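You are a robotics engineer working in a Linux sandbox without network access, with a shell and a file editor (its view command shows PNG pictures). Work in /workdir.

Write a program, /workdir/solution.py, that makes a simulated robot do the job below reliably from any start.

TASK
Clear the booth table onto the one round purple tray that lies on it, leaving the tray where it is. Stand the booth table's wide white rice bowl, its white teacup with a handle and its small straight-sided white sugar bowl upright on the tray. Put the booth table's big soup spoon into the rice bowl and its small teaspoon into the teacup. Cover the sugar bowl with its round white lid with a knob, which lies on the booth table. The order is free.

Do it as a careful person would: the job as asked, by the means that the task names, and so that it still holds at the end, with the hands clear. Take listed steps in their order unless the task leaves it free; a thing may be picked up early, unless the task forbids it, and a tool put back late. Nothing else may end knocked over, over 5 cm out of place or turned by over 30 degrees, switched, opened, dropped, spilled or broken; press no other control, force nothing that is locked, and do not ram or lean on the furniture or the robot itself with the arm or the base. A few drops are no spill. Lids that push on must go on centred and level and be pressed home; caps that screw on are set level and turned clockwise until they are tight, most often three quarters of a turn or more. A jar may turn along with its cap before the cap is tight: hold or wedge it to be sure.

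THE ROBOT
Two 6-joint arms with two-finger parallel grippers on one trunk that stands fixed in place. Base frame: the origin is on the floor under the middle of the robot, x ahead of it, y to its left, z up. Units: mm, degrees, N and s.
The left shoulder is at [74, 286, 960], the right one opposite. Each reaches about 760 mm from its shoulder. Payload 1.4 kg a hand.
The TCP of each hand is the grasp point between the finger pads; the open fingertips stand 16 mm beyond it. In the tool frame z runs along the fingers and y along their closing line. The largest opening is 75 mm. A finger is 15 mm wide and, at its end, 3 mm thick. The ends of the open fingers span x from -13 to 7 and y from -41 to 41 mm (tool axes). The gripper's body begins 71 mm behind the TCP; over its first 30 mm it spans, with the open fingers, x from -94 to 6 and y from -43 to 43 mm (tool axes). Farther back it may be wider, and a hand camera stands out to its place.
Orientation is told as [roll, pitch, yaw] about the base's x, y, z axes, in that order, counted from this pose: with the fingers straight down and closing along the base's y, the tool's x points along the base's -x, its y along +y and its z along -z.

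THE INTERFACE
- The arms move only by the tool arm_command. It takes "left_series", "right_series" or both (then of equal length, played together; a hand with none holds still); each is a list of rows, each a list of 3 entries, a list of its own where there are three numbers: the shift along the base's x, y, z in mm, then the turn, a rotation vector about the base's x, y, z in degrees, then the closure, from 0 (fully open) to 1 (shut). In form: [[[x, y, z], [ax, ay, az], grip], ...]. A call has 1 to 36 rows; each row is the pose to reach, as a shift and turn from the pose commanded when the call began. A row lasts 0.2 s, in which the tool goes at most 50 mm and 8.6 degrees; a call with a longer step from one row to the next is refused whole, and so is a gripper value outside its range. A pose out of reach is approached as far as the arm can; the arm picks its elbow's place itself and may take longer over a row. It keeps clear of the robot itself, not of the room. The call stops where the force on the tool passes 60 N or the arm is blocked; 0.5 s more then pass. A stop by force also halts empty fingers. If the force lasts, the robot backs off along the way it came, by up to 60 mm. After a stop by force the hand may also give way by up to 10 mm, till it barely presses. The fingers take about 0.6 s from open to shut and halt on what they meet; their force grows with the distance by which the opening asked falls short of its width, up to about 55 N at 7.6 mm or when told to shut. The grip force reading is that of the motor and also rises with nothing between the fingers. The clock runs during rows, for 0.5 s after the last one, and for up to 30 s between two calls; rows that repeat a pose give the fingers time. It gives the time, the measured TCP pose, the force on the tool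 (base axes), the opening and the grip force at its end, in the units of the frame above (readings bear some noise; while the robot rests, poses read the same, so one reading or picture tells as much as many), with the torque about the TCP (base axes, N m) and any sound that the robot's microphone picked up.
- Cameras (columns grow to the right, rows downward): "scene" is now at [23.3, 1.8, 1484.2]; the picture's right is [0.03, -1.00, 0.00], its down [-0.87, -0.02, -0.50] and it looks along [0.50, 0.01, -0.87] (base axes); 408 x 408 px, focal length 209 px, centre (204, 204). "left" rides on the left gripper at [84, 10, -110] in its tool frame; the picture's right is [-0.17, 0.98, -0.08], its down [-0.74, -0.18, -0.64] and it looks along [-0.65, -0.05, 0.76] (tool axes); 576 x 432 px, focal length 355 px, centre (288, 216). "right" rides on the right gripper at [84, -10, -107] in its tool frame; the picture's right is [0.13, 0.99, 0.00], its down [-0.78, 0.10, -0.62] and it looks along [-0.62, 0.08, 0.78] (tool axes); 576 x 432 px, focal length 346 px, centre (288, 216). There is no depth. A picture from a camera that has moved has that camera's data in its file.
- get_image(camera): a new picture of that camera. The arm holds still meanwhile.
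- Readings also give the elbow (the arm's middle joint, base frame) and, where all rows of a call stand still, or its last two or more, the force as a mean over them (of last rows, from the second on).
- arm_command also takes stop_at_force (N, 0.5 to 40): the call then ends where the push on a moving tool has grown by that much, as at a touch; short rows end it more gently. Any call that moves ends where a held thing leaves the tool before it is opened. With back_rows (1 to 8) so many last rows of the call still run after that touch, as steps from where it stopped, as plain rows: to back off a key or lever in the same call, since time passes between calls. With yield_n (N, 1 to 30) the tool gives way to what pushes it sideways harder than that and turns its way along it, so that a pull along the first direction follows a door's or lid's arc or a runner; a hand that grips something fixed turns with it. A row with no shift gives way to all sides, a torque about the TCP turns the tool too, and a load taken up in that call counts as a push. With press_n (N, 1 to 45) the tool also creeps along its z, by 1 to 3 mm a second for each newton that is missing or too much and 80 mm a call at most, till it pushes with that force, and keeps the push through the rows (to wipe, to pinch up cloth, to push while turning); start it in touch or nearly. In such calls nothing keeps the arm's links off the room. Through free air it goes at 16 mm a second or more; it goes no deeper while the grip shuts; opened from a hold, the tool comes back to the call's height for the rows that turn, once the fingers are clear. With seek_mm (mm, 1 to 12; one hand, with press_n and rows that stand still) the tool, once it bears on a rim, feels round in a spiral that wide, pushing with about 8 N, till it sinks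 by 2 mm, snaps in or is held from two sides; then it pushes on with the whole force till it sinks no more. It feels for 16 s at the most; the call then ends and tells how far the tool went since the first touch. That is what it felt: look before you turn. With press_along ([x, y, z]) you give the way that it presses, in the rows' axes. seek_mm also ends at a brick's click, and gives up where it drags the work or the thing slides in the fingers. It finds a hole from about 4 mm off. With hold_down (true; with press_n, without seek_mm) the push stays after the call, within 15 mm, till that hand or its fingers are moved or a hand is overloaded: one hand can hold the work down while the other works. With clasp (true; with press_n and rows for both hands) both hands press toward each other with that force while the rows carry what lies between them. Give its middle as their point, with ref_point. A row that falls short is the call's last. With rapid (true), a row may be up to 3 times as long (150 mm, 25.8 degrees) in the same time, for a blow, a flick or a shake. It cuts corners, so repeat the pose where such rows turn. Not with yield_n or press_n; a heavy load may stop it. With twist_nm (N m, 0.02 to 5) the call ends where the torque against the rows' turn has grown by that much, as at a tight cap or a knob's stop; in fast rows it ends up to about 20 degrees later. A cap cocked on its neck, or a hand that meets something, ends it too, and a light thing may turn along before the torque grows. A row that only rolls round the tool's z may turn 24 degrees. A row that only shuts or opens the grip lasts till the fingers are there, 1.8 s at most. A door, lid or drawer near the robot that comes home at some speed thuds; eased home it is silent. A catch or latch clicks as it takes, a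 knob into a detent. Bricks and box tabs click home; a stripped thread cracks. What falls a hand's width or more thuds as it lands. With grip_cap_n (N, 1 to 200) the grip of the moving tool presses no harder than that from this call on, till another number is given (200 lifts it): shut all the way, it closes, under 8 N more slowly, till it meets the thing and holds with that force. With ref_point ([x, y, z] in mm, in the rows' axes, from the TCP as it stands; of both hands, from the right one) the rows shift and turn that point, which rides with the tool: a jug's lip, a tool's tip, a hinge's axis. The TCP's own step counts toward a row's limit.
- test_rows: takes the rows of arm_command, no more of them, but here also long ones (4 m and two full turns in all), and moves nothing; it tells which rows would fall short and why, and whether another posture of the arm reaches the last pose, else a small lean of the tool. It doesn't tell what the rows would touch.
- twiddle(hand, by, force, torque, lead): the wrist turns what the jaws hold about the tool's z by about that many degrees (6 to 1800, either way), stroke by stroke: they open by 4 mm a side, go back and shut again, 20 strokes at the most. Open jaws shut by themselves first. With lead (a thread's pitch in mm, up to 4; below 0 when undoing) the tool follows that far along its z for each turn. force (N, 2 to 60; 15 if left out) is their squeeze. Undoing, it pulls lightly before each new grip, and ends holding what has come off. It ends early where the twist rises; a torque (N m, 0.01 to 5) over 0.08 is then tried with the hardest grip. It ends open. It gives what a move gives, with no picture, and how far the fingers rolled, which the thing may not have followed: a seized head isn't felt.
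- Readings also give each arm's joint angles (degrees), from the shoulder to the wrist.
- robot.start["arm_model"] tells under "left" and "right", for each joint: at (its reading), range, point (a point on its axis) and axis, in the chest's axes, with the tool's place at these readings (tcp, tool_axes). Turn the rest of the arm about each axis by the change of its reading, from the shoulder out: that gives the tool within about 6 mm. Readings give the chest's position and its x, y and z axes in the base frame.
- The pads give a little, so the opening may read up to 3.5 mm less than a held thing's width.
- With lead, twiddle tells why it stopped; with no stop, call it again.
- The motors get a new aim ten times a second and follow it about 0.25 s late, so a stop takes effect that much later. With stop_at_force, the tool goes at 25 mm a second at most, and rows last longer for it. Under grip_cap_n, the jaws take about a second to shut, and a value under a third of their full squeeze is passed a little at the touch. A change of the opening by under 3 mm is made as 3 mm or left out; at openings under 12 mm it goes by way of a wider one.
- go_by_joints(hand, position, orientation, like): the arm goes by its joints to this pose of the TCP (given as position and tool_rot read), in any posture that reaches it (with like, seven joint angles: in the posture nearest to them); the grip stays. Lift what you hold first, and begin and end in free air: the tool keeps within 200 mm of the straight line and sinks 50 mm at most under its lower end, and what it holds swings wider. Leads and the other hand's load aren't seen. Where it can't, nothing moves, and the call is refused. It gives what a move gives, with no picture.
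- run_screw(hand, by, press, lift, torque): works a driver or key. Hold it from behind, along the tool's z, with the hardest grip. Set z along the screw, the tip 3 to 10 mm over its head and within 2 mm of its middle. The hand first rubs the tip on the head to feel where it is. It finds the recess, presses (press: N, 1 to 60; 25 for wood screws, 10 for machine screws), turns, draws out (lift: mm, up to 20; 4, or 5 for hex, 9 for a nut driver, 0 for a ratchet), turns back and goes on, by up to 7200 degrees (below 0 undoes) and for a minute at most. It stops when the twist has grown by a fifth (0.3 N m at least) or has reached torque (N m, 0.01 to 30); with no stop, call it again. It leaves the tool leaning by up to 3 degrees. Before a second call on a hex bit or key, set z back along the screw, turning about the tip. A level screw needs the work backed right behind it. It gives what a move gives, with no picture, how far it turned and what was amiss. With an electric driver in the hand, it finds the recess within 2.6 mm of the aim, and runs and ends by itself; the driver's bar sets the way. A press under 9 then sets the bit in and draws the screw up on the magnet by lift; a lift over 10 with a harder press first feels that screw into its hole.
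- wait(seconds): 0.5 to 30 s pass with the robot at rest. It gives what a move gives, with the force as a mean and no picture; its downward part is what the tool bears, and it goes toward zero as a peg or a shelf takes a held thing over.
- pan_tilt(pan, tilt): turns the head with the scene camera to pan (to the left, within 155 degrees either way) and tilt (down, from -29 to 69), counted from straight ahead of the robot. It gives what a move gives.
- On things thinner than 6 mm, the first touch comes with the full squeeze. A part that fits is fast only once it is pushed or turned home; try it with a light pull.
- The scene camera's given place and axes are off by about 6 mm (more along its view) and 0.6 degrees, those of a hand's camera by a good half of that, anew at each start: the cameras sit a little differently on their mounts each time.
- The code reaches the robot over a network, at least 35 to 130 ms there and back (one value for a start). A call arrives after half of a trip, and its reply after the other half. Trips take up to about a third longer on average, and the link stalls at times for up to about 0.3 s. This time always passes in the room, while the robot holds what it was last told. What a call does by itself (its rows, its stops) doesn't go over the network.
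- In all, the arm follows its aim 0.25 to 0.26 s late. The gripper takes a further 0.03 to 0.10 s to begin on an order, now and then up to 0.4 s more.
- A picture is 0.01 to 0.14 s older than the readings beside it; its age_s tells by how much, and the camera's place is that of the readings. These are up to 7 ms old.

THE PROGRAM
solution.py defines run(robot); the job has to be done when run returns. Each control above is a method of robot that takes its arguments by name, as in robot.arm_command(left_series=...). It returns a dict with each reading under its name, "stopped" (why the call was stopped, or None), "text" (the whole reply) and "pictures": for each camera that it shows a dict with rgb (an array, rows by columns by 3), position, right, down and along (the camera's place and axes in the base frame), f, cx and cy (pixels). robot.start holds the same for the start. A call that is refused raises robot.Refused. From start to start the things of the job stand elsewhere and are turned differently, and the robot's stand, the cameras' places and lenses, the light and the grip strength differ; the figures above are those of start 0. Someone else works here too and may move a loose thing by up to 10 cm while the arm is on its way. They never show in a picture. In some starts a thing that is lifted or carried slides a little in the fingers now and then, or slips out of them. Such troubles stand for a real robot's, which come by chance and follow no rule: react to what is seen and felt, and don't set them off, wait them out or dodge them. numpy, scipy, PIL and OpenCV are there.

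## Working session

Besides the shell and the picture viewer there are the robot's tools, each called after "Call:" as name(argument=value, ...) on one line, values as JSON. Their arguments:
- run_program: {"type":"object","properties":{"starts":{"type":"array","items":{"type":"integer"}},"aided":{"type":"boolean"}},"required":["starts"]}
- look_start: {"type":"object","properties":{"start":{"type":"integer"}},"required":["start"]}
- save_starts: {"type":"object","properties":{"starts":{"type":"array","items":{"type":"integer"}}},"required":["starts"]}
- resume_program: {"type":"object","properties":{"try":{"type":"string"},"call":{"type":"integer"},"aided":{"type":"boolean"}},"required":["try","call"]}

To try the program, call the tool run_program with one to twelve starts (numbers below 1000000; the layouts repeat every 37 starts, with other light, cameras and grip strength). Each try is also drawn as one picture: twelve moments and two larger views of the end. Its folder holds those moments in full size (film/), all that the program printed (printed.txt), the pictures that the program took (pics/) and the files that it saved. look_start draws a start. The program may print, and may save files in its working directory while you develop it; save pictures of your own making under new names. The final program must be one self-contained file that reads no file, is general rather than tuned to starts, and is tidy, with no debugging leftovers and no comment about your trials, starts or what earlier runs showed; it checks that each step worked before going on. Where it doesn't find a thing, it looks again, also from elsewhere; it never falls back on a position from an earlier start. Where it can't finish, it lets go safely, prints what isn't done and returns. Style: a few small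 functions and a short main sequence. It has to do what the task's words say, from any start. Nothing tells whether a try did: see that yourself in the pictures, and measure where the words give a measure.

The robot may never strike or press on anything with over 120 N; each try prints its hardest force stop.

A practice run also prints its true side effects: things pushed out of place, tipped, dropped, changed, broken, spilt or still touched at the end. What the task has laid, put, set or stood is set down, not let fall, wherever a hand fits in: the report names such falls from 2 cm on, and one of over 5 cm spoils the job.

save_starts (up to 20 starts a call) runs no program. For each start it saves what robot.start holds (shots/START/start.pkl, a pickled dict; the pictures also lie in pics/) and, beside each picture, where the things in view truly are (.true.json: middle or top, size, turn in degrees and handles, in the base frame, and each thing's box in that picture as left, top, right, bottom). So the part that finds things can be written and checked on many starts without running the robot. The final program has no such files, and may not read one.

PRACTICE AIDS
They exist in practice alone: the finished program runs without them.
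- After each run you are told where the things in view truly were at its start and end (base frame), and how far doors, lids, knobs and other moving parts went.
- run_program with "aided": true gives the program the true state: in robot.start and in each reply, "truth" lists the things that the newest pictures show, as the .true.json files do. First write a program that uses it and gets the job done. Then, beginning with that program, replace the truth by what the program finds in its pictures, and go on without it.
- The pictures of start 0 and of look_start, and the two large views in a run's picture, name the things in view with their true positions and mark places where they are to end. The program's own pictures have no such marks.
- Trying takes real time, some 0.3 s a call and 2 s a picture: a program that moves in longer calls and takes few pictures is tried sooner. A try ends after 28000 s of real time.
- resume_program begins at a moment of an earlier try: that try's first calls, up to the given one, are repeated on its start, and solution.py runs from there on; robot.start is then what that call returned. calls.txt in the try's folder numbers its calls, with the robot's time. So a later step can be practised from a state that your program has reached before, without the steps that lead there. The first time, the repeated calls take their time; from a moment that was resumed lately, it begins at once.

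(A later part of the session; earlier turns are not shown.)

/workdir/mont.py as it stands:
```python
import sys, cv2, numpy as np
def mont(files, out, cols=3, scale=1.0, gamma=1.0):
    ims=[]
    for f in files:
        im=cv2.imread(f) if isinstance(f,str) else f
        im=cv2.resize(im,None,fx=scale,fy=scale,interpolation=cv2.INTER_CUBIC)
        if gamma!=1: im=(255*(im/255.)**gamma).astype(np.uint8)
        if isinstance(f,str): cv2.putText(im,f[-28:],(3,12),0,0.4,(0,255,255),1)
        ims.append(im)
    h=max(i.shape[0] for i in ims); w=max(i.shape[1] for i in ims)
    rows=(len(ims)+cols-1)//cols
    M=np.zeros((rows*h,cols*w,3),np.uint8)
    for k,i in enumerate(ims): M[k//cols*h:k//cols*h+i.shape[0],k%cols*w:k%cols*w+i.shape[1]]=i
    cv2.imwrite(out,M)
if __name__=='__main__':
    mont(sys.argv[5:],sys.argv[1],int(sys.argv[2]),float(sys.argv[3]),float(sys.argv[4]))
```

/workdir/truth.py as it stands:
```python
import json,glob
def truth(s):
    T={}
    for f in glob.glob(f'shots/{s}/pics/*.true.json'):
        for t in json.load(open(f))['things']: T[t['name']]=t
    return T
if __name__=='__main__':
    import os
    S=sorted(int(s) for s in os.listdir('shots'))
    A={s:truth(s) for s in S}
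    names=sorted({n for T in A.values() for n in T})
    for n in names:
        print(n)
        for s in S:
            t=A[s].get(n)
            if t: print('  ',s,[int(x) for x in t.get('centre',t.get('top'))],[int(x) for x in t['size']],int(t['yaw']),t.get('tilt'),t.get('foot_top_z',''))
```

```bash
cd /workdir; python3 - <<'E'
import pickle,os
from truth import truth
for s in [20,21,22,23,24,25,26,0,37,74,9,46,83,15,52,89]:
    d=pickle.load(open(f'/workdir/shots/{s}/start.pkl','rb'))
    T=truth(s)
    print(s,d['left_position'],d['right_position'],d['head pan, tilt'])
    print('    ',' | '.join(f"{n[-9:]} {[int(x) for x in t.get('centre',t.get('top'))]} {int(t['size'][0])}" for n,t in sorted(T.items())))
E
python3 mont.py v/a.png 4 1.15 0.7 shots/{20,21,22,23,24,25,26,46,52,83,89,74}/pics/000_scene.png
```

```text
20 [271.2, -17.6, 996.2] [83.7, -560.0, 994.7] [-45.1, 57.8]
     g sticker [166, -813, 742] 204 | ugar bowl [406, -335, 774] 89 |  bowl lid [186, -789, 760] 78 | teaspoon [347, -168, 749] 140 | tray [496, -723, 746] 276 | rice bowl [182, -631, 772] 125 | oup spoon [516, -268, 751] 177 | ed teacup [204, -477, 773] 112
21 [260.9, 77.2, 1000.6] [326.0, -221.8, 1000.1] [3.7, 52.8]
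     g sticker [621, -358, 747] 204 | ugar bowl [399, 29, 779] 89 |  bowl lid [617, -328, 765] 78 | teaspoon [343, 152, 754] 140 | tray [763, -47, 751] 276 | rice bowl [477, -222, 777] 125 | oup spoon [659, 196, 756] 177 | ed teacup [336, -67, 778] 112
22 [306.8, 130.5, 1001.9] [254.3, -472.8, 1000.2] [6.8, 55.0]
     ugar bowl [406, 142, 780] 89 |  bowl lid [637, -326, 766] 78 | teaspoon [247, 212, 755] 140 | tray [752, -46, 752] 276 | rice bowl [500, -213, 778] 125 | oup spoon [478, 313, 757] 177 | ed teacup [380, -78, 779] 112
23 [281.3, 435.0, 1010.5] [296.9, -146.6, 1012.6] [-0.4, 55.3]
     ugar bowl [489, -245, 792] 89 |  bowl lid [595, -356, 778] 78 | teaspoon [282, 104, 767] 140 | tray [763, -92, 764] 276 | rice bowl [468, 70, 790] 125 | oup spoon [531, 188, 769] 177 | ed teacup [339, -45, 791] 112
24 [265.8, 65.1, 1007.9] [317.4, -233.6, 1007.5] [0.0, 53.8]
     g sticker [621, -395, 754] 204 | ugar bowl [457, 26, 787] 89 |  bowl lid [619, -365, 773] 78 | teaspoon [404, 155, 761] 140 | tray [777, -115, 758] 276 | rice bowl [474, -250, 784] 125 | oup spoon [607, 168, 763] 177 | ed teacup [304, -66, 785] 112
25 [254.7, 95.8, 1012.6] [253.0, -475.0, 1010.8] [6.6, 51.6]
     g sticker [605, -367, 759] 204 | ugar bowl [381, 8, 792] 89 |  bowl lid [604, -336, 778] 78 | teaspoon [391, 146, 766] 140 | tray [791, -78, 763] 276 | rice bowl [523, -177, 789] 125 | oup spoon [493, 211, 768] 177 | ed teacup [478, 80, 790] 112
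26 [305.3, 302.4, 1005.8] [290.7, -375.4, 1005.4] [-29.6, 50.8]
     g sticker [255, -636, 753] 204 | ving tray [585, -576, 767] 404 | ugar bowl [271, -443, 785] 89 |  bowl lid [274, -612, 771] 78 | teaspoon [419, 39, 760] 140 | rice bowl [500, -197, 783] 125 | oup spoon [680, -215, 762] 177 | ed teacup [300, -200, 784] 112
0 [266.6, 56.1, 1003.9] [242.9, -484.9, 1001.5] [1.5, 60.2]
     g sticker [599, -369, 750] 204 | ugar bowl [444, 28, 782] 89 |  bowl lid [596, -339, 768] 78 | teaspoon [264, 190, 757] 140 | tray [746, -49, 753] 276 | rice bowl [500, -204, 779] 125 | oup spoon [543, 274, 759] 177 | ed teacup [350, -115, 780] 112
37 [258.7, 87.8, 1003.1] [242.5, -484.8, 1001.4] [-8.3, 65.5]
     g sticker [599, -369, 750] 204 | ugar bowl [444, 28, 782] 89 |  bowl lid [596, -339, 768] 78 | teaspoon [264, 190, 757] 140 | tray [746, -49, 753] 276 | rice bowl [500, -204, 779] 125 | ed teacup [350, -115, 780] 112
74 [260.9, 85.0, 1003.0] [243.0, -485.4, 1027.6] [4.3, 55.6]
     ugar bowl [444, 28, 782] 89 |  bowl lid [596, -339, 768] 78 | teaspoon [264, 190, 757] 140 | tray [746, -50, 753] 276 | rice bowl [500, -204, 779] 125 | oup spoon [543, 274, 759] 177 | ed teacup [350, -115, 780] 112
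9 [272.5, 284.0, 1033.7] [395.5, -299.6, 884.1] [45.2, 63.5]
     ugar bowl [310, 340, 788] 89 |  bowl lid [762, 273, 774] 78 | rice bowl [631, 247, 785] 125 | oup spoon [310, 215, 764] 177 | ed teacup [475, 266, 786] 112
46 [262.5, 339.6, 1007.6] [394.3, -299.5, 884.5] [36.1, 52.4]
     ugar bowl [310, 340, 788] 89 |  bowl lid [762, 273, 774] 78 | teaspoon [263, 569, 762] 140 | tray [653, 551, 759] 276 | rice bowl [631, 247, 785] 125 | oup spoon [310, 215, 764] 177 | ed teacup [475, 266, 786] 112
83 [242.0, 312.3, 1007.2] [394.1, -299.4, 884.4] [39.3, 47.6]
     ugar bowl [310, 340, 788] 89 |  bowl lid [762, 273, 774] 78 | teaspoon [263, 569, 762] 140 | tray [653, 551, 759] 276 | rice bowl [631, 247, 785] 125 | oup spoon [310, 215, 764] 177 | ed teacup [475, 266, 786] 112
15 [306.3, 302.4, 1004.0] [261.4, -341.2, 1003.1] [-48.9, 52.4]
     boo caddy [513, 595, 771] 326 | bud vase [394, 589, 819] 62 | silk rose [398, 590, 860] 202 | ugar bowl [269, -337, 783] 89 | teaspoon [345, -129, 758] 140 | tray [555, -727, 755] 276 | rice bowl [257, -549, 781] 125 | oup spoon [564, -278, 760] 177 | ed teacup [409, -307, 782] 112
52 [306.5, 302.2, 1004.6] [311.2, -348.0, 1003.7] [-40.6, 50.3]
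     boo caddy [513, 595, 771] 326 | bud vase [394, 589, 819] 62 | silk rose [399, 590, 860] 202 | ugar bowl [269, -337, 783] 89 | teaspoon [345, -129, 758] 140 | tray [555, -727, 755] 276 | rice bowl [257, -549, 781] 125 | oup spoon [564, -278, 760] 177 | ed teacup [408, -307, 782] 112
89 [306.7, 302.1, 1003.7] [292.7, -411.4, 1003.7] [-46.1, 57.4]
     boo caddy [513, 595, 771] 326 | bud vase [394, 589, 819] 62 | g sticker [239, -770, 751] 204 | silk rose [399, 590, 860] 202 | ugar bowl [269, -337, 783] 89 | teaspoon [345, -129, 758] 140 | tray [555, -727, 755] 276 | rice bowl [257, -549, 781] 125 | oup spoon [564, -278, 760] 177 | ed teacup [408, -307, 782] 112
```

View /workdir/v/a.png

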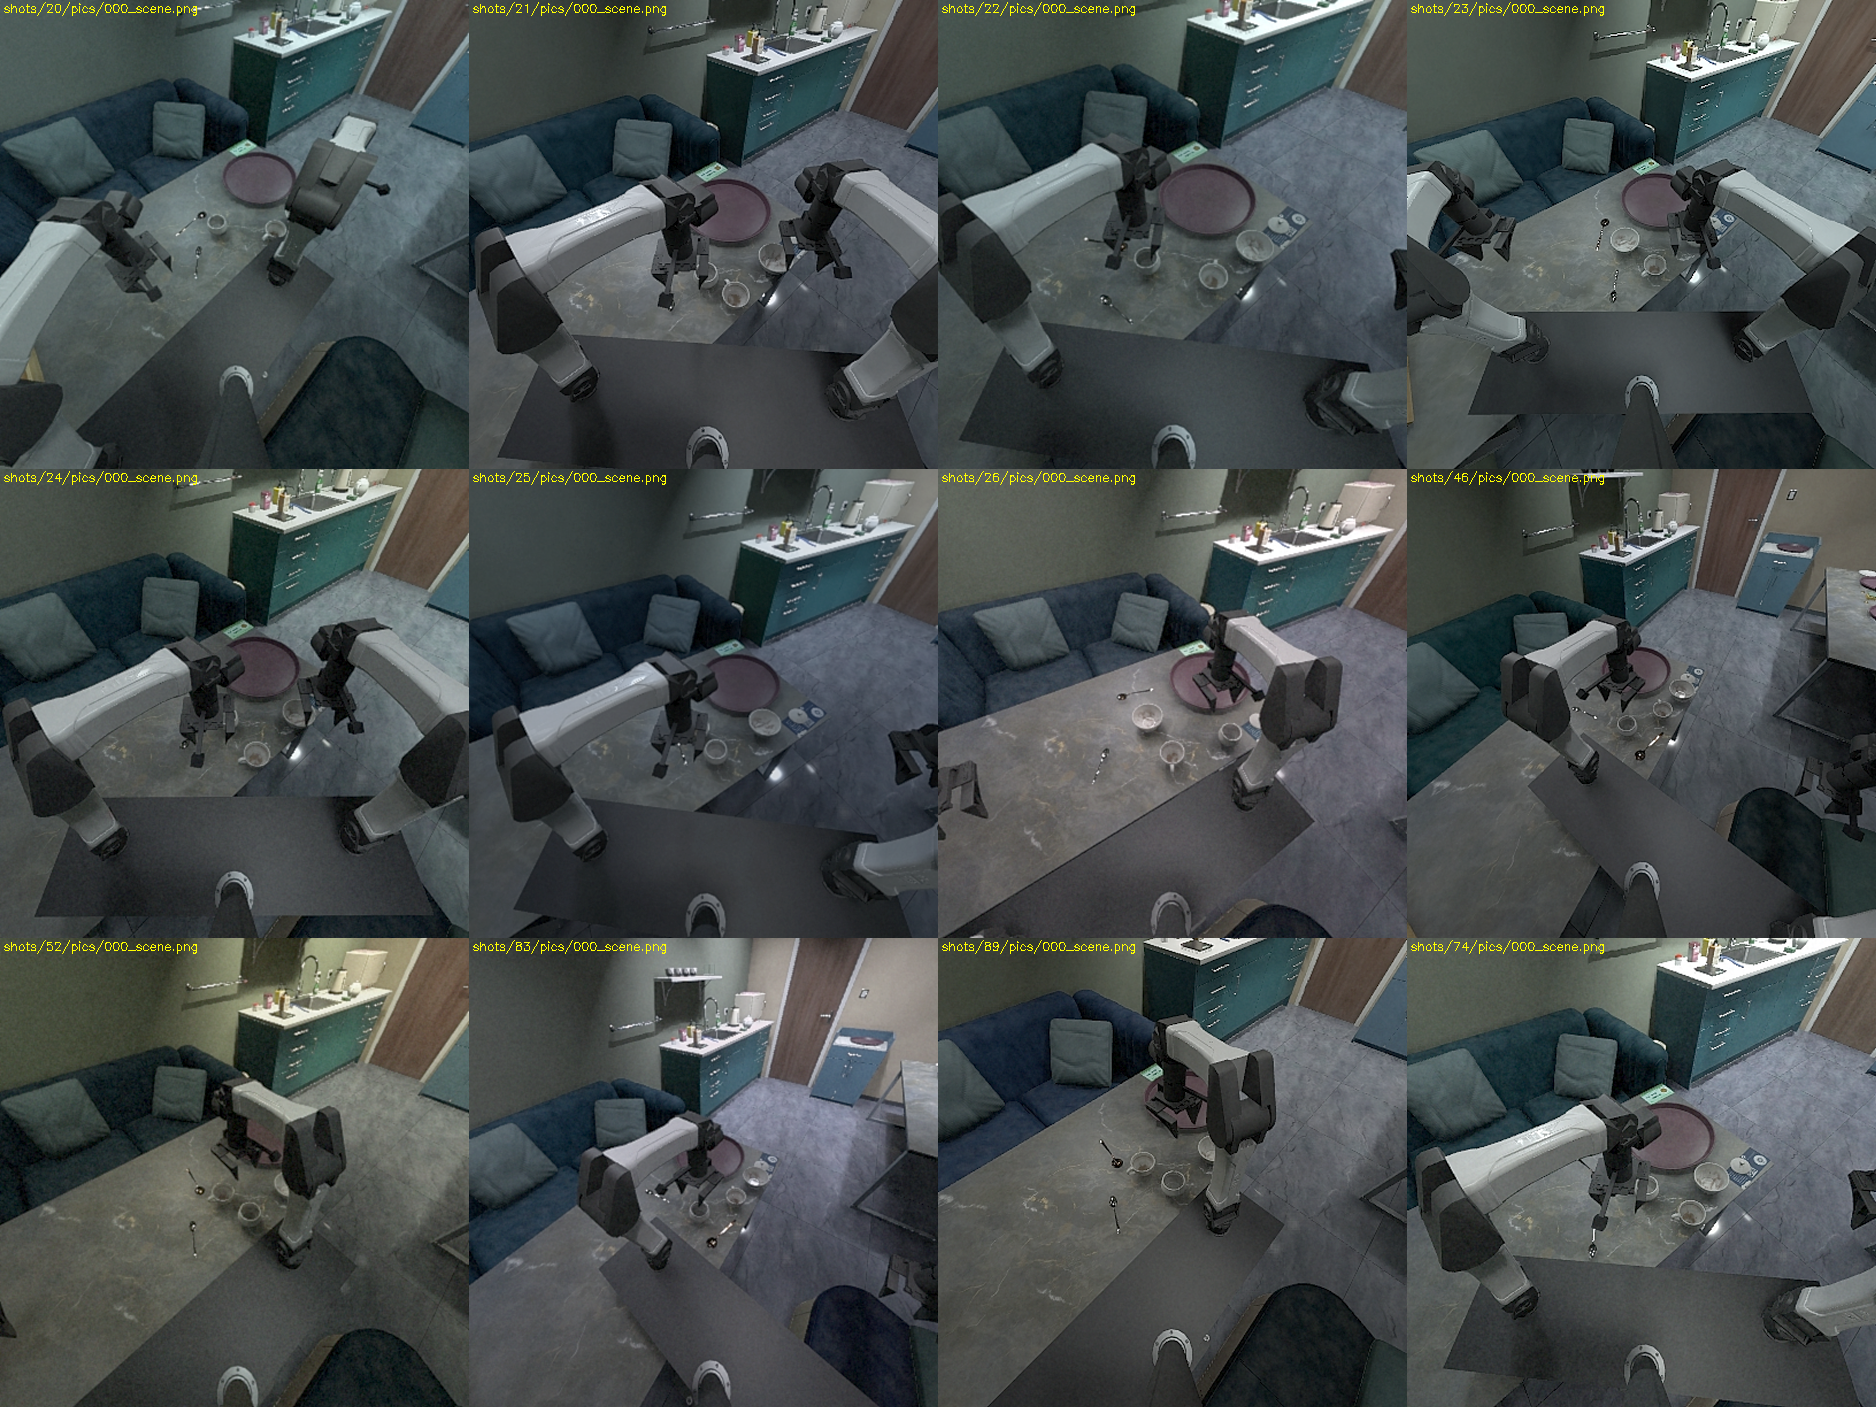

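```bash
cd /workdir; python3 - <<'E'
import pickle,numpy as np
np.set_printoptions(precision=1,suppress=True)
for s in [0,1,2,9,15,20,37]:
    d=pickle.load(open(f'/workdir/shots/{s}/start.pkl','rb'))
    for h in ('left','right'):
        m=d['arm_model'][h]; P=np.array(m['point']); A=np.array(m['axis']); R=np.array(m['tool_axes']); t=np.array(m['tcp'])
        # intersection of axes 5,6
        k=np.linalg.lstsq(np.c_[A[5],-A[6]],P[6]-P[5],rcond=None)[0]; W=P[5]+k[0]*A[5]; W2=P[6]+k[1]*A[6]
        print(s,h,P[0],'%.1f %.1f %.1f %.1f gap %.1f'%(np.linalg.norm((P[1]-P[0])[:2]),np.linalg.norm(P[3]-P[1]),np.linalg.norm(P[4]-P[3]),np.linalg.norm(W-P[4]),np.linalg.norm(W-W2)),R@(W-t),R@(P[4]-t), m['at'], d[h+'_tool_rot'], np.array(d[h+'_position'])-t)
    for c in ('left','right'):
        from scipy.spatial.transform import Rotation as Ro
        R=Ro.from_euler('xyz',d[c+'_tool_rot'],degrees=True).as_matrix()@np.diag([-1,1,-1.])
        p=d['pictures'][c]
        print('     cam',R.T@(p['position']-d[c+'_position']),100*R.T@p['along'],100*R.T@p['right'])
E
```

```text
0 left [ 60.  300.  -40.9] 19.9 264.0 252.2 73.9 gap 0.0 [ -44.    -0.  -166.4] [ -43.6   -0.4 -240.3] [44.09, 17.21, 0.0, 79.3, 83.14, 89.64, 43.96] [-0.5, 0.0, -0.1] [  0.1   0.1 960.2]
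0 right [  60.  -300.   -40.9] 20.0 264.0 252.2 74.0 gap 0.0 [ -44.    -0.  -166.2] [ -43.6   -0.6 -240.3] [-38.91, 4.27, 0.0, 95.32, 80.07, 90.53, -38.79] [-0.6, 0.1, -0.1] [  0.2   0.  960.1]
     cam [  84.6   10.5 -110.4] [-64.5  -5.   76.2] [-16.8  98.3  -7.8]
     cam [  84.2  -10.2 -107. ] [-61.7   8.2  78.3] [13.3 99.1  0. ]
1 left [ 60.  300.  -40.9] 20.0 264.0 252.2 74.1 gap 0.0 [ -44.     0.  -166.3] [ -43.7    0.7 -240.3] [-23.96, 6.03, 0.0, 92.42, 81.33, 90.57, -23.83] [0.6, 0.0, 0.2] [  0.    0.2 960.1]
1 right [  60.  -300.   -40.9] 20.0 264.0 252.3 73.9 gap 0.1 [ -44.    -0.1 -166.4] [ -43.8    0.5 -240.3] [24.55, 4.79, 0.0, 93.23, 81.8, 89.6, 24.65] [0.4, 0.0, -0.1] [  0.    0.  959.8]
     cam [  83.5   11.7 -108.4] [-65.3   0.3  75.8] [-4.4 99.8 -4.2]
     cam [  79.6   -8.  -106.8] [-60.8   6.9  79.1] [ 3.6 99.8 -5.9]
2 left [ 60.  300.  -40.9] 20.0 264.0 252.2 74.0 gap 0.0 [ -44.     0.  -166.3] [ -43.8   -0.2 -240.3] [42.07, 12.83, 0.0, 84.44, 82.49, 89.77, 41.96] [-0.3, 0.0, -0.1] [  0.    0.  960.1]
2 right [  60.  -300.   -40.9] 20.0 264.0 252.3 74.0 gap 0.0 [ -44.     0.  -166.4] [ -43.6   -0.6 -240.3] [-40.6, 4.1, 0.0, 94.91, 80.6, 90.54, -40.45] [-0.7, 0.1, -0.1] [ -0.1  -0.1 960.2]
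     cam [  81.8   13.5 -109.5] [-65.6  -0.7  75.5] [-9.7 99.3 -7.4]
     cam [  87.3   -2.6 -105.6] [-54.6   1.6  83.8] [ 7.1 99.7  2.7]
9 left [ 60.  300.  -40.9] 20.0 264.0 252.2 74.0 gap 0.0 [ -44.1   -0.  -166.3] [ -44.    -0.5 -240.2] [3.34, -2.22, 0.0, 94.5, 87.75, 89.63, 3.26] [-0.4, 0.1, -0.1] [  0.2   0.  959.9]
9 right [  60.  -300.   -40.9] 20.0 264.0 252.2 74.0 gap 0.1 [ -44.1   -0.  -166.3] [ -44.     0.7 -240.3] [-0.16, 26.82, 0.0, 93.39, 60.2, 89.5, -0.27] [0.5, 0.4, 0.1] [  0.2   0.1 959.9]
     cam [  80.5    9.5 -106.3] [-65.7 -12.   74.5] [-11.9  99.1   5.5]
     cam [  82.1   -8.  -107.5] [-54.6   6.2  83.6] [ 3.1 99.8 -5.4]
15 left [ 60.  300.  -40.9] 20.0 264.0 252.3 74.0 gap 0.0 [ -44.     0.  -166.3] [ -44.1    0.4 -240.3] [-0.23, 3.89, 0.0, 95.1, 80.72, 90.35, -0.29] [0.4, -0.3, -0.1] [ -0.2   0.2 960.1]
15 right [  60.  -300.   -40.9] 20.0 264.0 252.2 74.0 gap 0.0 [ -44.1   -0.  -166.3] [ -44.1    0.5 -240.3] [-9.69, -5.0, 0.0, 104.07, 80.88, 89.61, -10.25] [0.4, -0.1, 0.6] [  0.2   0.  959.9]
     cam [  83.5    3.5 -109.8] [-62.5 -11.2  77.3] [-8.  99.4  8. ]
     cam [  88.7  -11.7 -109.1] [-66.7   3.2  74.4] [13.3 98.8  7.6]
20 left [ 60.  300.  -40.9] 20.0 264.0 252.2 74.0 gap 0.0 [ -44.    -0.  -166.3] [ -43.7   -0.2 -240.3] [51.13, 31.63, 0.0, 60.28, 87.54, 89.75, 50.84] [-0.6, -0.2, -0.3] [  0.   0. 960.]
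20 right [  60.  -300.   -40.9] 20.0 264.0 252.3 74.1 gap 0.0 [ -43.9   -0.  -166.3] [ -43.2   -0.2 -240.3] [-74.95, -1.05, 0.0, 102.42, 78.27, 90.67, -74.72] [-0.5, 0.6, -0.3] [ -0.2  -0.2 960.1]
     cam [  88.6    8.9 -109.8] [-67.7  -0.5  73.6] [-10.   99.1  -8.6]
     cam [  85.4   -8.9 -104.9] [-59.4   6.9  80.1] [14.1 99.   1.9]
37 left [ 60.  300.  -40.9] 20.0 264.0 252.2 73.9 gap 0.0 [ -44.     0.  -166.3] [ -43.7   -0.4 -240.3] [40.99, 10.97, 0.0, 87.29, 81.53, 89.65, 41.08] [-0.4, 0.1, 0.1] [  0.2   0.  960. ]
37 right [  60.  -300.   -40.9] 20.0 264.0 252.3 74.0 gap 0.0 [ -44.    -0.  -166.3] [ -43.5   -0.6 -240.3] [-38.9, 4.21, 0.0, 95.38, 80.09, 90.63, -38.77] [-0.7, 0.2, -0.1] [  0.2   0.1 960. ]
     cam [  88.     2.3 -110. ] [-63.9 -11.7  76. ] [-16.9  98.5   1. ]
     cam [  83.6  -13.2 -109.8] [-63.6  12.8  76.1] [20.5 97.9  0.6]
```

```bash
cd /workdir; cat > kin.py <<'E'
import numpy as np
from scipy.spatial.transform import Rotation as Ro
UP=np.array([0,0,1.])
DOWN=np.diag([-1.,1,-1])
SH={'left':np.array([60,300,960.]),'right':np.array([60,-300,960.])}
def rot(axis,deg): return Ro.from_euler(axis,deg,degrees=True).as_matrix()
def tool(yaw,lean=0,side=0):
    # lean>0: fingers point away from camera side ; side: about horizontal forward axis
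    return rot('z',yaw)@rot('x',side)@rot('y',-lean)@DOWN
def ik(h,p,R):
    x,y,z=R[...,0],R[...,1],R[...,2]
    W=p-166.3*z-44*x-SH[h]
    a=np.arctan2(W[...,1],W[...,0])
    e=np.stack([np.cos(a),np.sin(a),0*a],-1); n=np.stack([-np.sin(a),np.cos(a),0*a],-1)
    phi=np.arctan2((z*e).sum(-1),z[...,2])%(2*np.pi)
    q5=np.arcsin(np.clip((z*n).sum(-1),-1,1))
    f=-np.cos(phi)[...,None]*e+np.sin(phi)[...,None]*UP
    q6=np.arctan2(-(f*y).sum(-1),-(f*x).sum(-1))
    r=np.hypot(W[...,0],W[...,1])-20-74*np.sin(phi); hh=W[...,2]-74*np.cos(phi)
    d=np.hypot(r,hh)
    b=np.arccos(np.clip((d*d-264**2-252.2**2)/(2*264*252.2),-1,1))
    q2=np.arctan2(r,hh)-np.arctan2(252.2*np.sin(b),264+252.2*np.cos(b))
    q3=b+np.radians(13.76)
    return np.degrees(np.stack([a,q2,q3,phi-q2-q3,q5,q6],-1)),d
LO=np.array([-140,-85,2,-88,-88,-118]);HI=np.array([140,118,175,88,88,118])
def ok(h,p,R,m=3,dm=508):
    q,d=ik(h,p,R)
    return (d<dm)&(q>LO+m).all(-1)&(q<HI-m).all(-1)
def pose(d,h): return np.array(d[h+'_position']),rot('xyz',d[h+'_tool_rot'])@DOWN
E
python3 - <<'E'
import pickle,numpy as np
from kin import *
np.set_printoptions(precision=1,suppress=True,linewidth=200)
for s in (0,9,20):
    d=pickle.load(open(f'/workdir/shots/{s}/start.pkl','rb'))
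    for h in SH: print(ik(h,*pose(d,h))[0],d[h+'_joint angles'])
D=np.arange(200,800,2.)
for rad,z,side in ((40,800,0),(0,785,0),(58,800,25),(40,800,10)):
  print('rad',rad,'side',side)
  leans=list(range(-60,61,10))
  print('yaw ',leans)
  for yaw in range(-180,31,15):
    row=[]
    for lean in leans:
        R=tool(yaw,lean,side)
        c=np.c_[60+D,-300+0*D,z+0*D]
        p=c-rad*rot('z',yaw)[:,1]
        o=ok('right',p,np.broadcast_to(R,(len(D),3,3)))
        row.append(int(D[o].max()) if o.any() else 0)
    print(yaw,row)
E
```

```text
[-44.1  17.2  79.3  83.2  -0.4  44. ] [44.1, 17.2, 0.0, 79.3, 83.1, 89.6, 44.0]
[-38.9   4.3  95.2  80.1  -0.5  38.8] [-38.9, 4.3, 0.0, 95.3, 80.1, 90.5, -38.8]
[-3.3 -2.1 94.4 87.8 -0.4  3.2] [3.3, -2.2, 0.0, 94.5, 87.8, 89.6, 3.3]
[-0.1 26.9 93.3 60.2  0.5  0.2] [-0.2, 26.8, 0.0, 93.4, 60.2, 89.5, -0.3]
[-51.1  31.6  60.3  87.5  -0.2  50.8] [51.1, 31.6, 0.0, 60.3, 87.5, 89.7, 50.8]
[-75.   -1.  102.3  78.3  -0.7  74.7] [-75.0, -1.1, 0.0, 102.4, 78.3, 90.7, -74.7]
rad 40 side 0
yaw  [-60, -50, -40, -30, -20, -10, 0, 10, 20, 30, 40, 50, 60]
-180 [0, 0, 0, 0, 0, 0, 0, 0, 0, 0, 0, 0, 0]
-165 [0, 0, 0, 0, 0, 0, 0, 0, 0, 0, 0, 0, 0]
-150 [0, 0, 0, 0, 0, 0, 0, 0, 0, 0, 0, 0, 0]
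-135 [288, 290, 276, 248, 0, 0, 0, 0, 0, 0, 0, 0, 0]
-120 [524, 596, 642, 630, 614, 526, 262, 0, 0, 0, 0, 0, 0]
-105 [582, 586, 588, 588, 584, 578, 570, 558, 546, 528, 0, 0, 0]
-90 [484, 516, 530, 542, 550, 556, 558, 560, 558, 554, 548, 538, 0]
-75 [364, 422, 464, 496, 514, 530, 546, 558, 570, 578, 586, 590, 592]
-60 [286, 344, 398, 442, 480, 506, 530, 554, 576, 598, 618, 636, 654]
-45 [238, 290, 344, 398, 446, 482, 514, 546, 578, 610, 640, 668, 694]
-30 [206, 256, 308, 364, 418, 462, 500, 538, 576, 614, 650, 684, 714]
-15 [0, 236, 286, 342, 398, 446, 486, 528, 570, 612, 652, 688, 718]
0 [0, 226, 276, 330, 386, 436, 476, 516, 560, 602, 644, 680, 712]
15 [0, 228, 278, 330, 382, 430, 468, 506, 548, 588, 628, 662, 694]
30 [0, 238, 288, 340, 388, 428, 462, 498, 534, 570, 604, 636, 664]
rad 0 side 0
yaw  [-60, -50, -40, -30, -20, -10, 0, 10, 20, 30, 40, 50, 60]
-180 [0, 0, 0, 0, 0, 0, 0, 0, 0, 0, 0, 0, 0]
-165 [0, 0, 0, 0, 0, 0, 0, 0, 0, 0, 0, 0, 0]
-150 [0, 0, 0, 0, 0, 0, 0, 0, 0, 0, 0, 0, 0]
-135 [306, 314, 308, 286, 246, 0, 0, 0, 0, 0, 0, 0, 0]
-120 [556, 610, 602, 590, 578, 562, 456, 0, 0, 0, 0, 0, 0]
-105 [534, 542, 546, 546, 544, 540, 532, 522, 510, 496, 0, 0, 0]
-90 [446, 476, 490, 502, 512, 518, 520, 522, 522, 518, 510, 500, 0]
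-75 [342, 398, 436, 462, 480, 496, 510, 522, 532, 540, 546, 550, 550]
-60 [274, 330, 380, 420, 452, 476, 500, 522, 542, 562, 580, 598, 614]
-45 [232, 284, 336, 386, 428, 460, 490, 522, 552, 580, 610, 636, 660]
-30 [208, 256, 308, 360, 408, 448, 484, 520, 558, 594, 630, 662, 690]
-15 [0, 240, 292, 344, 396, 442, 480, 520, 562, 604, 642, 678, 708]
0 [0, 236, 286, 340, 392, 440, 478, 520, 564, 606, 646, 682, 712]
15 [0, 240, 292, 344, 396, 442, 480, 520, 562, 604, 642, 678, 708]
30 [208, 256, 308, 360, 408, 448, 484, 520, 558, 594, 630, 662, 690]
rad 58 side 25
yaw  [-60, -50, -40, -30, -20, -10, 0, 10, 20, 30, 40, 50, 60]
-180 [0, 0, 0, 0, 0, 0, 0, 0, 0, 0, 0, 0, 0]
-165 [0, 0, 0, 0, 0, 0, 0, 0, 0, 0, 0, 0, 0]
-150 [0, 0, 0, 0, 0, 0, 0, 0, 0, 0, 0, 0, 0]
-135 [0, 0, 0, 0, 0, 0, 0, 0, 0, 0, 0, 0, 0]
-120 [626, 722, 724, 722, 714, 0, 0, 0, 0, 0, 0, 0, 0]
-105 [656, 672, 684, 692, 696, 694, 690, 680, 664, 0, 0, 0, 0]
-90 [562, 596, 624, 644, 662, 674, 682, 684, 684, 678, 668, 650, 0]
-75 [434, 514, 552, 586, 614, 640, 660, 676, 690, 698, 702, 702, 698]
-60 [316, 402, 478, 524, 560, 596, 628, 656, 680, 702, 718, 730, 738]
-45 [244, 314, 390, 458, 506, 546, 586, 624, 658, 690, 716, 738, 754]
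-30 [202, 256, 320, 388, 454, 498, 542, 584, 626, 666, 700, 730, 752]
-15 [0, 220, 274, 334, 396, 452, 496, 542, 586, 630, 672, 706, 734]
0 [0, 200, 244, 294, 350, 408, 454, 496, 542, 588, 632, 670, 704]
15 [0, 0, 228, 272, 318, 368, 418, 456, 496, 540, 584, 626, 662]
30 [0, 0, 222, 260, 298, 340, 382, 422, 454, 490, 530, 570, 610]
rad 40 side 10
yaw  [-60, -50, -40, -30, -20, -10, 0, 10, 20, 30, 40, 50, 60]
-180 [0, 0, 0, 0, 0, 0, 0, 0, 0, 0, 0, 0, 0]
-165 [0, 0, 0, 0, 0, 0, 0, 0, 0, 0, 0, 0, 0]
-150 [0, 0, 0, 0, 0, 0, 0, 0, 0, 0, 0, 0, 0]
-135 [290, 290, 0, 0, 0, 0, 0, 0, 0, 0, 0, 0, 0]
-120 [550, 632, 670, 662, 650, 446, 0, 0, 0, 0, 0, 0, 0]
-105 [604, 614, 620, 622, 622, 618, 612, 600, 586, 0, 0, 0, 0]
-90 [516, 540, 560, 576, 588, 596, 602, 604, 602, 598, 588, 574, 0]
-75 [390, 458, 502, 526, 548, 568, 584, 600, 612, 620, 626, 630, 628]
-60 [298, 368, 428, 478, 508, 536, 564, 590, 612, 634, 652, 670, 684]
-45 [242, 302, 364, 422, 472, 506, 540, 574, 608, 638, 666, 692, 714]
-30 [208, 260, 318, 378, 434, 476, 516, 556, 594, 634, 668, 700, 726]
-15 [0, 234, 288, 344, 402, 452, 492, 534, 578, 620, 660, 694, 724]
0 [0, 222, 270, 324, 378, 432, 470, 512, 556, 600, 640, 678, 710]
15 [0, 218, 264, 314, 366, 416, 454, 492, 532, 574, 614, 652, 684]
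30 [0, 224, 268, 314, 360, 404, 440, 474, 508, 544, 580, 616, 648]
```

```bash
cd /workdir; cat > base.py <<'E'
import pickle, os, time
class Bot:
    def __init__(s,robot):
        s.r=robot; s.d=robot.start; s.grip={'left':0.,'right':0.}; s.log=[]
    def pose(s,h): return pose(s.d,h)
    def send(s,h,rows,**kw):
        s.d=s.r.arm_command(**{h+'_series':rows},**kw)
        if s.d['stopped']: print('STOP',s.d['stopped'])
        return s.d
    def move(s,h,p,R=None,step=40,ang=7,**kw):
        for _ in range(4):
            p0,R0=s.pose(h)
            dp=np.array(p,float)-p0
            rv=np.zeros(3) if R is None else Ro.from_matrix(R@R0.T).as_rotvec(degrees=True)
            n=int(max(1,np.ceil(np.linalg.norm(dp)/step),np.ceil(np.linalg.norm(rv)/ang)))
            s.send(h,[[list(dp*k/n),list(rv*k/n),s.grip[h]] for k in range(1,min(n,36)+1)],**kw)
            if n<=36: break
        p1,R1=s.pose(h)
        print(h,'to',np.round(p),'err',np.round(p1-p,1),None if R is None else np.round(Ro.from_matrix(R1@R.T).as_rotvec(degrees=True),1),'F',s.d[h+'_wrist_force'],'t',s.d['time'])
    def shift(s,h,dp,step=40,**kw):
        dp=np.array(dp,float); n=int(max(1,np.ceil(np.linalg.norm(dp)/step)))
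        s.send(h,[[list(dp*k/n),[0,0,0],s.grip[h]] for k in range(1,n+1)],**kw)
        print(h,'shift',dp,s.d[h+'_position'],s.d[h+'_tool_rot'],'F',s.d[h+'_wrist_force'],s.d[h+'_wrist_torque'])
    def jaw(s,h,g,**kw):
        s.grip[h]=g; s.send(h,[[[0,0,0],[0,0,0],g]],**kw); print('jaw',g,s.d[h+'_grip_width'],s.d[h+'_grip_force'])
    def snap(s,c,tag=''):
        s.d=s.r.get_image(camera=c); s.log.append(dict(s.d,cam=c,tag=tag)); return s.d['pictures'][c]
    def save(s): pickle.dump(s.log,open('log.pkl','wb'))
def camtool(b,h):
    p,R=pose(b.r.start,h); c=b.r.start['pictures'][h]
    return R.T@(c['position']-p), R.T@np.c_[c['right'],c['down'],c['along']]
E
cat > e1.py <<'E'
def run(robot):
    b=Bot(robot); print(os.getcwd())
    T={t['name']:t for t in robot.start['truth']}
    print(T.keys())
    try:
        b.move('left',[300,300,1000],tool(0)); print(b.d['text'], b.d['pictures'].keys())
        b.move('left',[100,600,1000],tool(80))
        b.move('right',[100,-600,1000],tool(-80))
        b.snap('scene')
        b.d=robot.pan_tilt(pan=0,tilt=35); print(b.d['pictures'].keys()); b.snap('scene')
        b.d=robot.pan_tilt(pan=0,tilt=55); b.snap('scene')
        b.move('right',[300,-300,1000],tool(0))
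        def look(h,name,views):
            c=np.array(T[name]['centre'])
            for yaw,lean,off in views:
                R=tool(yaw,lean); p=c+rot('z',yaw)@np.array(off)
                if not ok(h,p,R): print('no',name,yaw,lean,ik(h,p,R)); continue
                b.move(h,p,R); b.move(h,p,R); b.snap(h,name)
            b.snap('scene',name)
        look('right','used teacup',[(30,-30,[30,0,160]),(30,-20,[20,0,80]),(30,0,[0,0,70]),(30,20,[-50,0,60]),(100,20,[-70,0,60]),(-40,10,[-50,0,70])])
        look('right','sugar bowl',[(30,0,[-60,0,90]),(30,25,[-70,0,60]),(110,0,[-20,0,70]),(130,-30,[0,0,70])])
        look('right','used rice bowl',[(100,-30,[0,0,100]),(20,0,[-20,0,80]),(-60,25,[-100,0,50])])
        look('right','sugar bowl lid',[(0,10,[-100,0,100]),(0,20,[-60,0,50]),(70,30,[-70,0,20]),(70,45,[-70,0,15])])
        b.move('right',[400,-400,950],tool(0))
        b.move('left',[300,300,1000],tool(0))
        look('left','teaspoon',[(-30,-20,[40,0,180]),(0,0,[40,0,60]),(-90,10,[-20,0,50])])
        look('left','used soup spoon',[(0,0,[-70,0,150]),(48,10,[-30,0,60]),(-42,25,[-60,0,35])])
        b.move('left',[350,60,950],tool(0))
        b.move('right',[370,-130,1000],tool(90,40))
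        b.snap('right','gripper'); b.snap('scene','gripper')
        b.jaw('left',1); b.snap('left','shut');b.snap('right','gripper')
        b.move('left',[350,60,950],tool(-90)); b.jaw('left',0.5); b.snap('right','gripper'); b.snap('left','half')
    finally: b.save()
E
cat kin.py base.py e1.py > solution.py
```

```text
(no output)
```

Call:
run_program(starts=[0], aided=true)

```text
start 0: the program crashed; ended at 11 s after 8 calls; force stops 0; side effects: none; picture: runs/004_start0/film.png
truly, at the start (base frame, mm): used rice bowl middle [500.0, -204.0, 779.0], turned -30.0 degrees; tray top [746.0, -49.0, 753.0], turned 61.0 degrees; used teacup middle [350.0, -115.0, 780.0], turned 103.0 degrees; sugar bowl middle [444.0, 28.0, 782.0], turned 61.0 degrees; sugar bowl lid middle [596.0, -339.0, 768.0], turned 43.0 degrees; used soup spoon middle [543.0, 274.0, 759.0], turned -132.0 degrees; teaspoon middle [264.0, 190.0, 757.0], turned -174.0 degrees; ordering sticker middle [599.0, -369.0, 750.0], turned -42.0 degrees
truly, at the end (base frame, mm): used rice bowl middle [500.0, -204.0, 779.0], turned -30.0 degrees; tray top [746.0, -49.0, 753.0], turned 61.0 degrees; used teacup middle [350.0, -115.0, 780.0], turned 103.0 degrees; sugar bowl middle [444.0, 28.0, 782.0], turned 61.0 degrees; sugar bowl lid middle [596.0, -339.0, 768.0], turned 43.0 degrees; used soup spoon middle [543.0, 274.0, 759.0], turned -132.0 degrees; teaspoon middle [264.0, 190.0, 757.0], turned -174.0 degrees
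/workdir/runs/004_start0
dict_keys(['used rice bowl', 'tray', 'used teacup', 'sugar bowl', 'sugar bowl lid', 'used soup spoon', 'teaspoon', 'ordering sticker'])
left to [ 300  300 1000] err [-0.4 -2.3 -1.3] [-0.   0.1  0.3] F [-0.2, -0.5, -0.2] t 2.0
time: 2.0
left_position: [299.6, 297.7, 998.7]
left_tool_rot: [0.0, 0.1, 0.3]
left_wrist_force: [-0.2, -0.5, -0.2]
left_wrist_torque: [-0.01, 0.02, 0.09]
left_grip_width: 75.1
left_grip_force: 0.0
left_joint angles: [0.4, 2.7, 0.0, 97.6, 79.8, 90.0, 0.7]
left_elbow: [91.9, 300.1, 1224.0]
right_position: [242.9, -485.0, 1001.4]
right_tool_rot: [-0.6, 0.1, -0.1]
right_wrist_force: [0.0, 0.4, 0.1]
right_wrist_torque: [0.01, -0.01, -0.02]
right_grip_width: 75.1
right_grip_force: 0.0
right_joint angles: [-38.9, 4.3, 0.0, 95.3, 80.0, 90.5, -38.8]
right_elbow: [91.0, -325.1, 1223.0]
left joints allow a turn about the tool's z of: [120.0, -120.0]
chest position: [0.3, 0.1, 960.2]
chest axes: [[1.0, 0.0, 0.0], [0.0, 1.0, 0.0], [0.0, 0.0, 1.0]]
head pan, tilt: [1.5, 60.2] dict_keys([])
left to [ 100  600 1000] err [0.2 0.  0.6] [ 0.3  0.1 -1. ] F [1.4, -0.8, -1.1] t 5.0
right to [ 100 -600 1000] err [-0.2  1.1  0.3] [-0.3  0.2  0.6] F [0.2, 2.9, -0.4] t 8.0
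dict_keys([])
Traceback (most recent call last):
  File "solution.py", line 72, in run
    b.move('right',[300,-300,1000],tool(0))
    ~~~~~~^^^^^^^^^^^^^^^^^^^^^^^^^^^^^^^^^
  File "solution.py", line 41, in move
    p0,R0=s.pose(h)
          ~~~~~~^^^
  File "solution.py", line 34, in pose
    def pose(s,h): return pose(s.d,h)
                          ~~~~^^^^^^^
  File "solution.py", line 29, in pose
    def pose(d,h): return np.array(d[h+'_position']),rot('xyz',d[h+'_tool_rot'])@DOWN
                                   ~^^^^^^^^^^^^^^^
KeyError: 'right_position'
```

```bash
cd /workdir; python3 - <<'E'
s=open('base.py').read()
s=s.replace("s.d=s.r.get_image(camera=c); s.log.append(dict(s.d,cam=c,tag=tag)); return s.d['pictures'][c]","g=s.r.get_image(camera=c); s.log.append({**s.d,**g,'cam':c,'tag':tag}); return g['pictures'][c]")
open('base.py','w').write(s)
E
cat kin.py base.py e1.py > solution.py
```

```text
(no output)
```

Call:
run_program(starts=[0], aided=true)

```text
start 0: the program ran to its end; ended at 95 s after 82 calls; force stops 0; side effects: none; picture: runs/005_start0/film.png
truly, at the start (base frame, mm): used rice bowl middle [500.0, -204.0, 779.0], turned -30.0 degrees; tray top [746.0, -49.0, 753.0], turned 61.0 degrees; used teacup middle [350.0, -115.0, 780.0], turned 103.0 degrees; sugar bowl middle [444.0, 28.0, 782.0], turned 61.0 degrees; sugar bowl lid middle [596.0, -339.0, 768.0], turned 43.0 degrees; used soup spoon middle [543.0, 274.0, 759.0], turned -132.0 degrees; teaspoon middle [264.0, 190.0, 757.0], turned -174.0 degrees; ordering sticker middle [599.0, -369.0, 750.0], turned -42.0 degrees
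truly, at the end (base frame, mm): used rice bowl middle [503.0, -216.0, 779.0], turned -30.0 degrees; used teacup middle [350.0, -115.0, 780.0], turned 103.0 degrees; sugar bowl middle [444.0, 28.0, 782.0], turned 61.0 degrees; sugar bowl lid middle [596.0, -339.0, 768.0], turned 43.0 degrees; used soup spoon middle [543.0, 274.0, 759.0], turned -132.0 degrees; teaspoon middle [264.0, 190.0, 757.0], turned -174.0 degrees; ordering sticker middle [599.0, -369.0, 750.0], turned -42.0 degrees; serving tray middle [746.0, -49.0, 764.0], turned 61.0 degrees
 [-0.4 -1.  -1.6] [ 0.2 -0.  -0.1] F [11.1, 2.9, -0.2] t 42.9
right to [ 450. -117.  829.] err [ 2.6  1.2 10.1] [-0.3 -0.8 -0.2] F [-4.7, -4.9, -1.1] t 46.0
right to [ 450. -117.  829.] err [2.2 1.2 2.4] [-0.4 -0.5 -0.3] F [0.5, -0.1, 1.7] t 46.8
right to [ 496. -339.  868.] err [-4.  -2.6 -4.9] [-1.1 -0.1  0.1] F [-8.6, 1.7, -0.9] t 49.3
right to [ 496. -339.  868.] err [0.  0.2 0.9] [ 0.  -0.2  0.3] F [-7.5, 1.5, 0.3] t 50.1
right to [ 536. -339.  818.] err [ 2.6 -0.3  4.6] [ 0.  -0.1  0.1] F [4.0, -0.2, 1.4] t 51.4
right to [ 536. -339.  818.] err [ 0.5  1.  -1.3] [0.1 0.  0.2] F [3.1, -1.1, 0.9] t 52.2
right to [ 572. -405.  788.] err [-1.5  1.6 -1.8] [-1.2  0.2 -0.1] F [-10.5, 3.8, -0.5] t 55.1
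right to [ 572. -405.  788.] err [ 0.3 -0.9 -0.2] [ 0.3 -0.1 -0.4] F [6.0, -2.0, 1.3] t 55.9
right to [ 572. -405.  783.] err [-0.8 -0.4  1.2] [-0.2  0.2  0.4] F [-5.1, 2.9, 0.7] t 57.1
right to [ 572. -405.  783.] err [ 0.8 -0.1  0.8] [ 0.1 -0.   0.2] F [-4.0, 2.1, 0.9] t 57.9
right to [ 400 -400  950] err [ -2.1   1.7 -12. ] [0.8 0.4 0.1] F [-1.1, 0.0, -2.7] t 61.1
left to [ 300  300 1000] err [-1.3  2.6 -0.1] [-0.2  0.7  0.3] F [-5.9, 0.4, -3.7] t 64.1
no teaspoon -30 -20 (array([-28.95653572,  28.72602535,  85.02343397,  86.24748691,
         0.35686838,  -0.98054837]), np.float64(419.61252040481713))
left to [304. 190. 817.] err [ 2.8 -0.2  3.4] [-0.3 -0.8  0.1] F [2.2, 0.2, 0.8] t 65.9
left to [304. 190. 817.] err [-0.3  0.1 -0.8] [0.  0.1 0. ] F [0.8, 1.7, 0.3] t 66.7
left to [264. 210. 807.] err [-0.3  1.4 -3.7] [ 1.2 -0.2  0.9] F [3.7, -1.5, -0.8] t 70.0
left to [264. 210. 807.] err [-0.1 -1.5 -0.6] [-0.3 -0.2 -0.6] F [2.1, -1.9, -1.7] t 70.8
left to [473. 274. 909.] err [-2.3 -2.1  3.4] [-0.3 -0.7 -0.7] F [-11.0, 0.7, -2.4] t 74.4
left to [473. 274. 909.] err [ 1.1 -0.6  0.4] [-0.1 -0.2 -0.3] F [-2.7, -0.3, -0.3] t 75.2
left to [523. 252. 819.] err [2.2 3.  2.3] [-0.4  0.1  0.7] F [-5.8, 1.3, 1.1] t 77.7
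left to [523. 252. 819.] err [ 0.2  0.1 -0.9] [-0.3  0.3  0.3] F [5.3, 0.4, 0.3] t 78.5
left to [498. 314. 794.] err [-2.9 -1.5 -8.7] [0.6 0.3 0.1] F [4.0, 0.3, -1.3] t 82.1
left to [498. 314. 794.] err [-4.8 -0.7 -3.3] [-0.2  0.6 -0.2] F [-1.3, -0.9, -3.2] t 82.9
left to [350  60 950] err [3.7 4.  9.1] [ 0.4 -1.5 -0.5] F [-7.6, 5.8, -4.0] t 85.5
right to [ 370 -130 1000] err [ 0.1 -3.1  4.5] [ 0.3  0.2 -1.4] F [-3.1, -1.1, -1.4] t 88.9
jaw 1 0.0 41.9
left to [350  60 950] err [ 1.9 -0.6 -3.8] [1.  0.3 0.8] F [2.6, -2.1, -0.5] t 93.7
jaw 0.5 38.1 0.0
```

```bash
cd /workdir; ls runs/005_start0 runs/005_start0/pics | head -40; grep -A40 "right to \[ 300" runs/005_start0/printed.txt | head -32; cat > showlog.py <<'E'
import sys,pickle,cv2
from mont import mont
L=pickle.load(open(sys.argv[1]+'/log.pkl','rb'))
idx=eval(sys.argv[2]); ims=[]
for i in idx:
    if i>=len(L): break
    e=L[i]; im=e['pictures'][e['cam']]['rgb'][...,::-1].copy()
    cv2.putText(im,f"{i} {e['tag']}",(3,14),0,0.5,(0,255,255),1); ims.append(im)
mont(ims,'v/a.png',int(sys.argv[3]),float(sys.argv[4]),0.7); print(len(L))
E
python3 showlog.py runs/005_start0 "[3,4,5,6,7,8,10,11,12]" 3 1.1
```

```text
runs/005_start0:
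calls.txt
film
film.png
log.pkl
pics
printed.txt
solution.py

runs/005_start0/pics:
000_left.json
000_left.png
000_right.json
000_right.png
000_scene.json
000_scene.png
005_scene.json
005_scene.png
007_scene.json
007_scene.png
009_scene.json
009_scene.png
014_right.json
014_right.png
017_right.json
017_right.png
021_right.json
021_right.png
025_right.json
025_right.png
026_scene.json
026_scene.png
029_right.json
029_right.png
033_right.json
033_right.png
034_scene.json
034_scene.png
037_right.json
037_right.png
right to [ 300 -300 1000] err [-2.2 -2.  -0.4] [ 0.4 -0.1 -0.9] F [-0.4, 1.1, 0.2] t 14.2
no used teacup 30 -30 (array([ 31.76087942,  72.02889025,  13.76      , 124.19939254,
         0.88033576,  -1.52508634]), np.float64(538.3900548481953))
no used teacup 30 -20 (array([31.88672047, 55.70317561, 56.72169694, 87.56514383,  0.64519343,
       -1.77301226]), np.float64(480.364194254084))
right to [ 350. -115.  850.] err [-0.9  0.3  3.6] [-0.4  0.5  0.3] F [-6.2, -4.2, 0.2] t 16.1
right to [ 350. -115.  850.] err [ 2.6  2.  -1.1] [ 0.3 -0.4  0.1] F [3.1, 2.5, 1.0] t 16.9
right to [ 307. -140.  840.] err [-0.2 -1.2 -3.8] [-0.3  1.1 -0. ] F [4.2, 2.2, -0.8] t 18.4
right to [ 307. -140.  840.] err [ 0.  -1.1 -0.1] [-0.1 -0.   0.1] F [2.4, 0.5, 0.5] t 19.2
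right to [ 362. -184.  840.] err [-1.   0.7  1.9] [ 0.6 -0.2 -0.2] F [-5.4, -2.2, 0.3] t 21.9
right to [ 362. -184.  840.] err [-0.3 -0.2  0.2] [ 0.3 -0.1 -0.2] F [-3.8, -0.3, 0.1] t 22.7
right to [312. -83. 850.] err [ 1.  -0.3  1.7] [ 0.6 -0.1  0.6] F [-1.5, -1.2, -1.4] t 27.6
right to [312. -83. 850.] err [ 0.5 -0.2 -0.3] [ 0.   0.4 -0.2] F [-2.5, -3.1, -0.6] t 28.4
right to [392.  -2. 872.] err [ 2.3 -1.   1.1] [ 0.6 -1.2 -0.6] F [-7.7, -7.6, -1.3] t 31.4
right to [392.  -2. 872.] err [0.1 0.9 0.2] [-0.3  0.3  0.4] F [-8.9, -7.4, -2.2] t 32.2
right to [383.  -7. 842.] err [-2.2 -0.5 -7.5] [-0.8  1.3  0.3] F [4.6, 3.6, -1.2] t 33.7
right to [383.  -7. 842.] err [-0.8 -0.2  0.1] [-0.  -0.1  0.1] F [5.7, 6.1, -0.7] t 34.5
no sugar bowl 110 0 (array([43.00989583, 67.30333806, 29.52542784, 83.1712341 ,  0.        ,
       66.99010417]), np.float64(511.324927818926))
no sugar bowl 130 -30 (array([ 53.97625815,  80.29685584,  13.76      ,  93.88136913,
       -29.02544201,  73.96582477]), np.float64(518.0320704796108))
right to [ 500. -204.  879.] err [1.7 4.5 9.2] [ 1.5 -0.6 -0.4] F [1.8, 1.5, 1.8] t 38.0
right to [ 500. -204.  879.] err [ 0.1 -0.4  0.5] [ 0.3 -0.  -0.2] F [-0.5, 0.9, 0.9] t 38.8
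right to [ 481. -211.  859.] err [ -2.   -2.9 -10.2] [-0.2  1.9  1.1] F [-0.4, 0.3, 0.6] t 42.0
right to [ 481. -211.  859.] err [-0.4 -1.  -1.6] [ 0.2 -0.  -0.1] F [11.1, 2.9, -0.2] t 42.9
right to [ 450. -117.  829.] err [ 2.6  1.2 10.1] [-0.3 -0.8 -0.2] F [-4.7, -4.9, -1.1] t 46.0
right to [ 450. -117.  829.] err [2.2 1.2 2.4] [-0.4 -0.5 -0.3] F [0.5, -0.1, 1.7] t 46.8
right to [ 496. -339.  868.] err [-4.  -2.6 -4.9] [-1.1 -0.1  0.1] F [-8.6, 1.7, -0.9] t 49.3
right to [ 496. -339.  868.] err [0.  0.2 0.9] [ 0.  -0.2  0.3] F [-7.5, 1.5, 0.3] t 50.1
right to [ 536. -339.  818.] err [ 2.6 -0.3  4.6] [ 0.  -0.1  0.1] F [4.0, -0.2, 1.4] t 51.4
right to [ 536. -339.  818.] err [ 0.5  1.  -1.3] [0.1 0.  0.2] F [3.1, -1.1, 0.9] t 52.2
right to [ 572. -405.  788.] err [-1.5  1.6 -1.8] [-1.2  0.2 -0.1] F [-10.5, 3.8, -0.5] t 55.1
33
```

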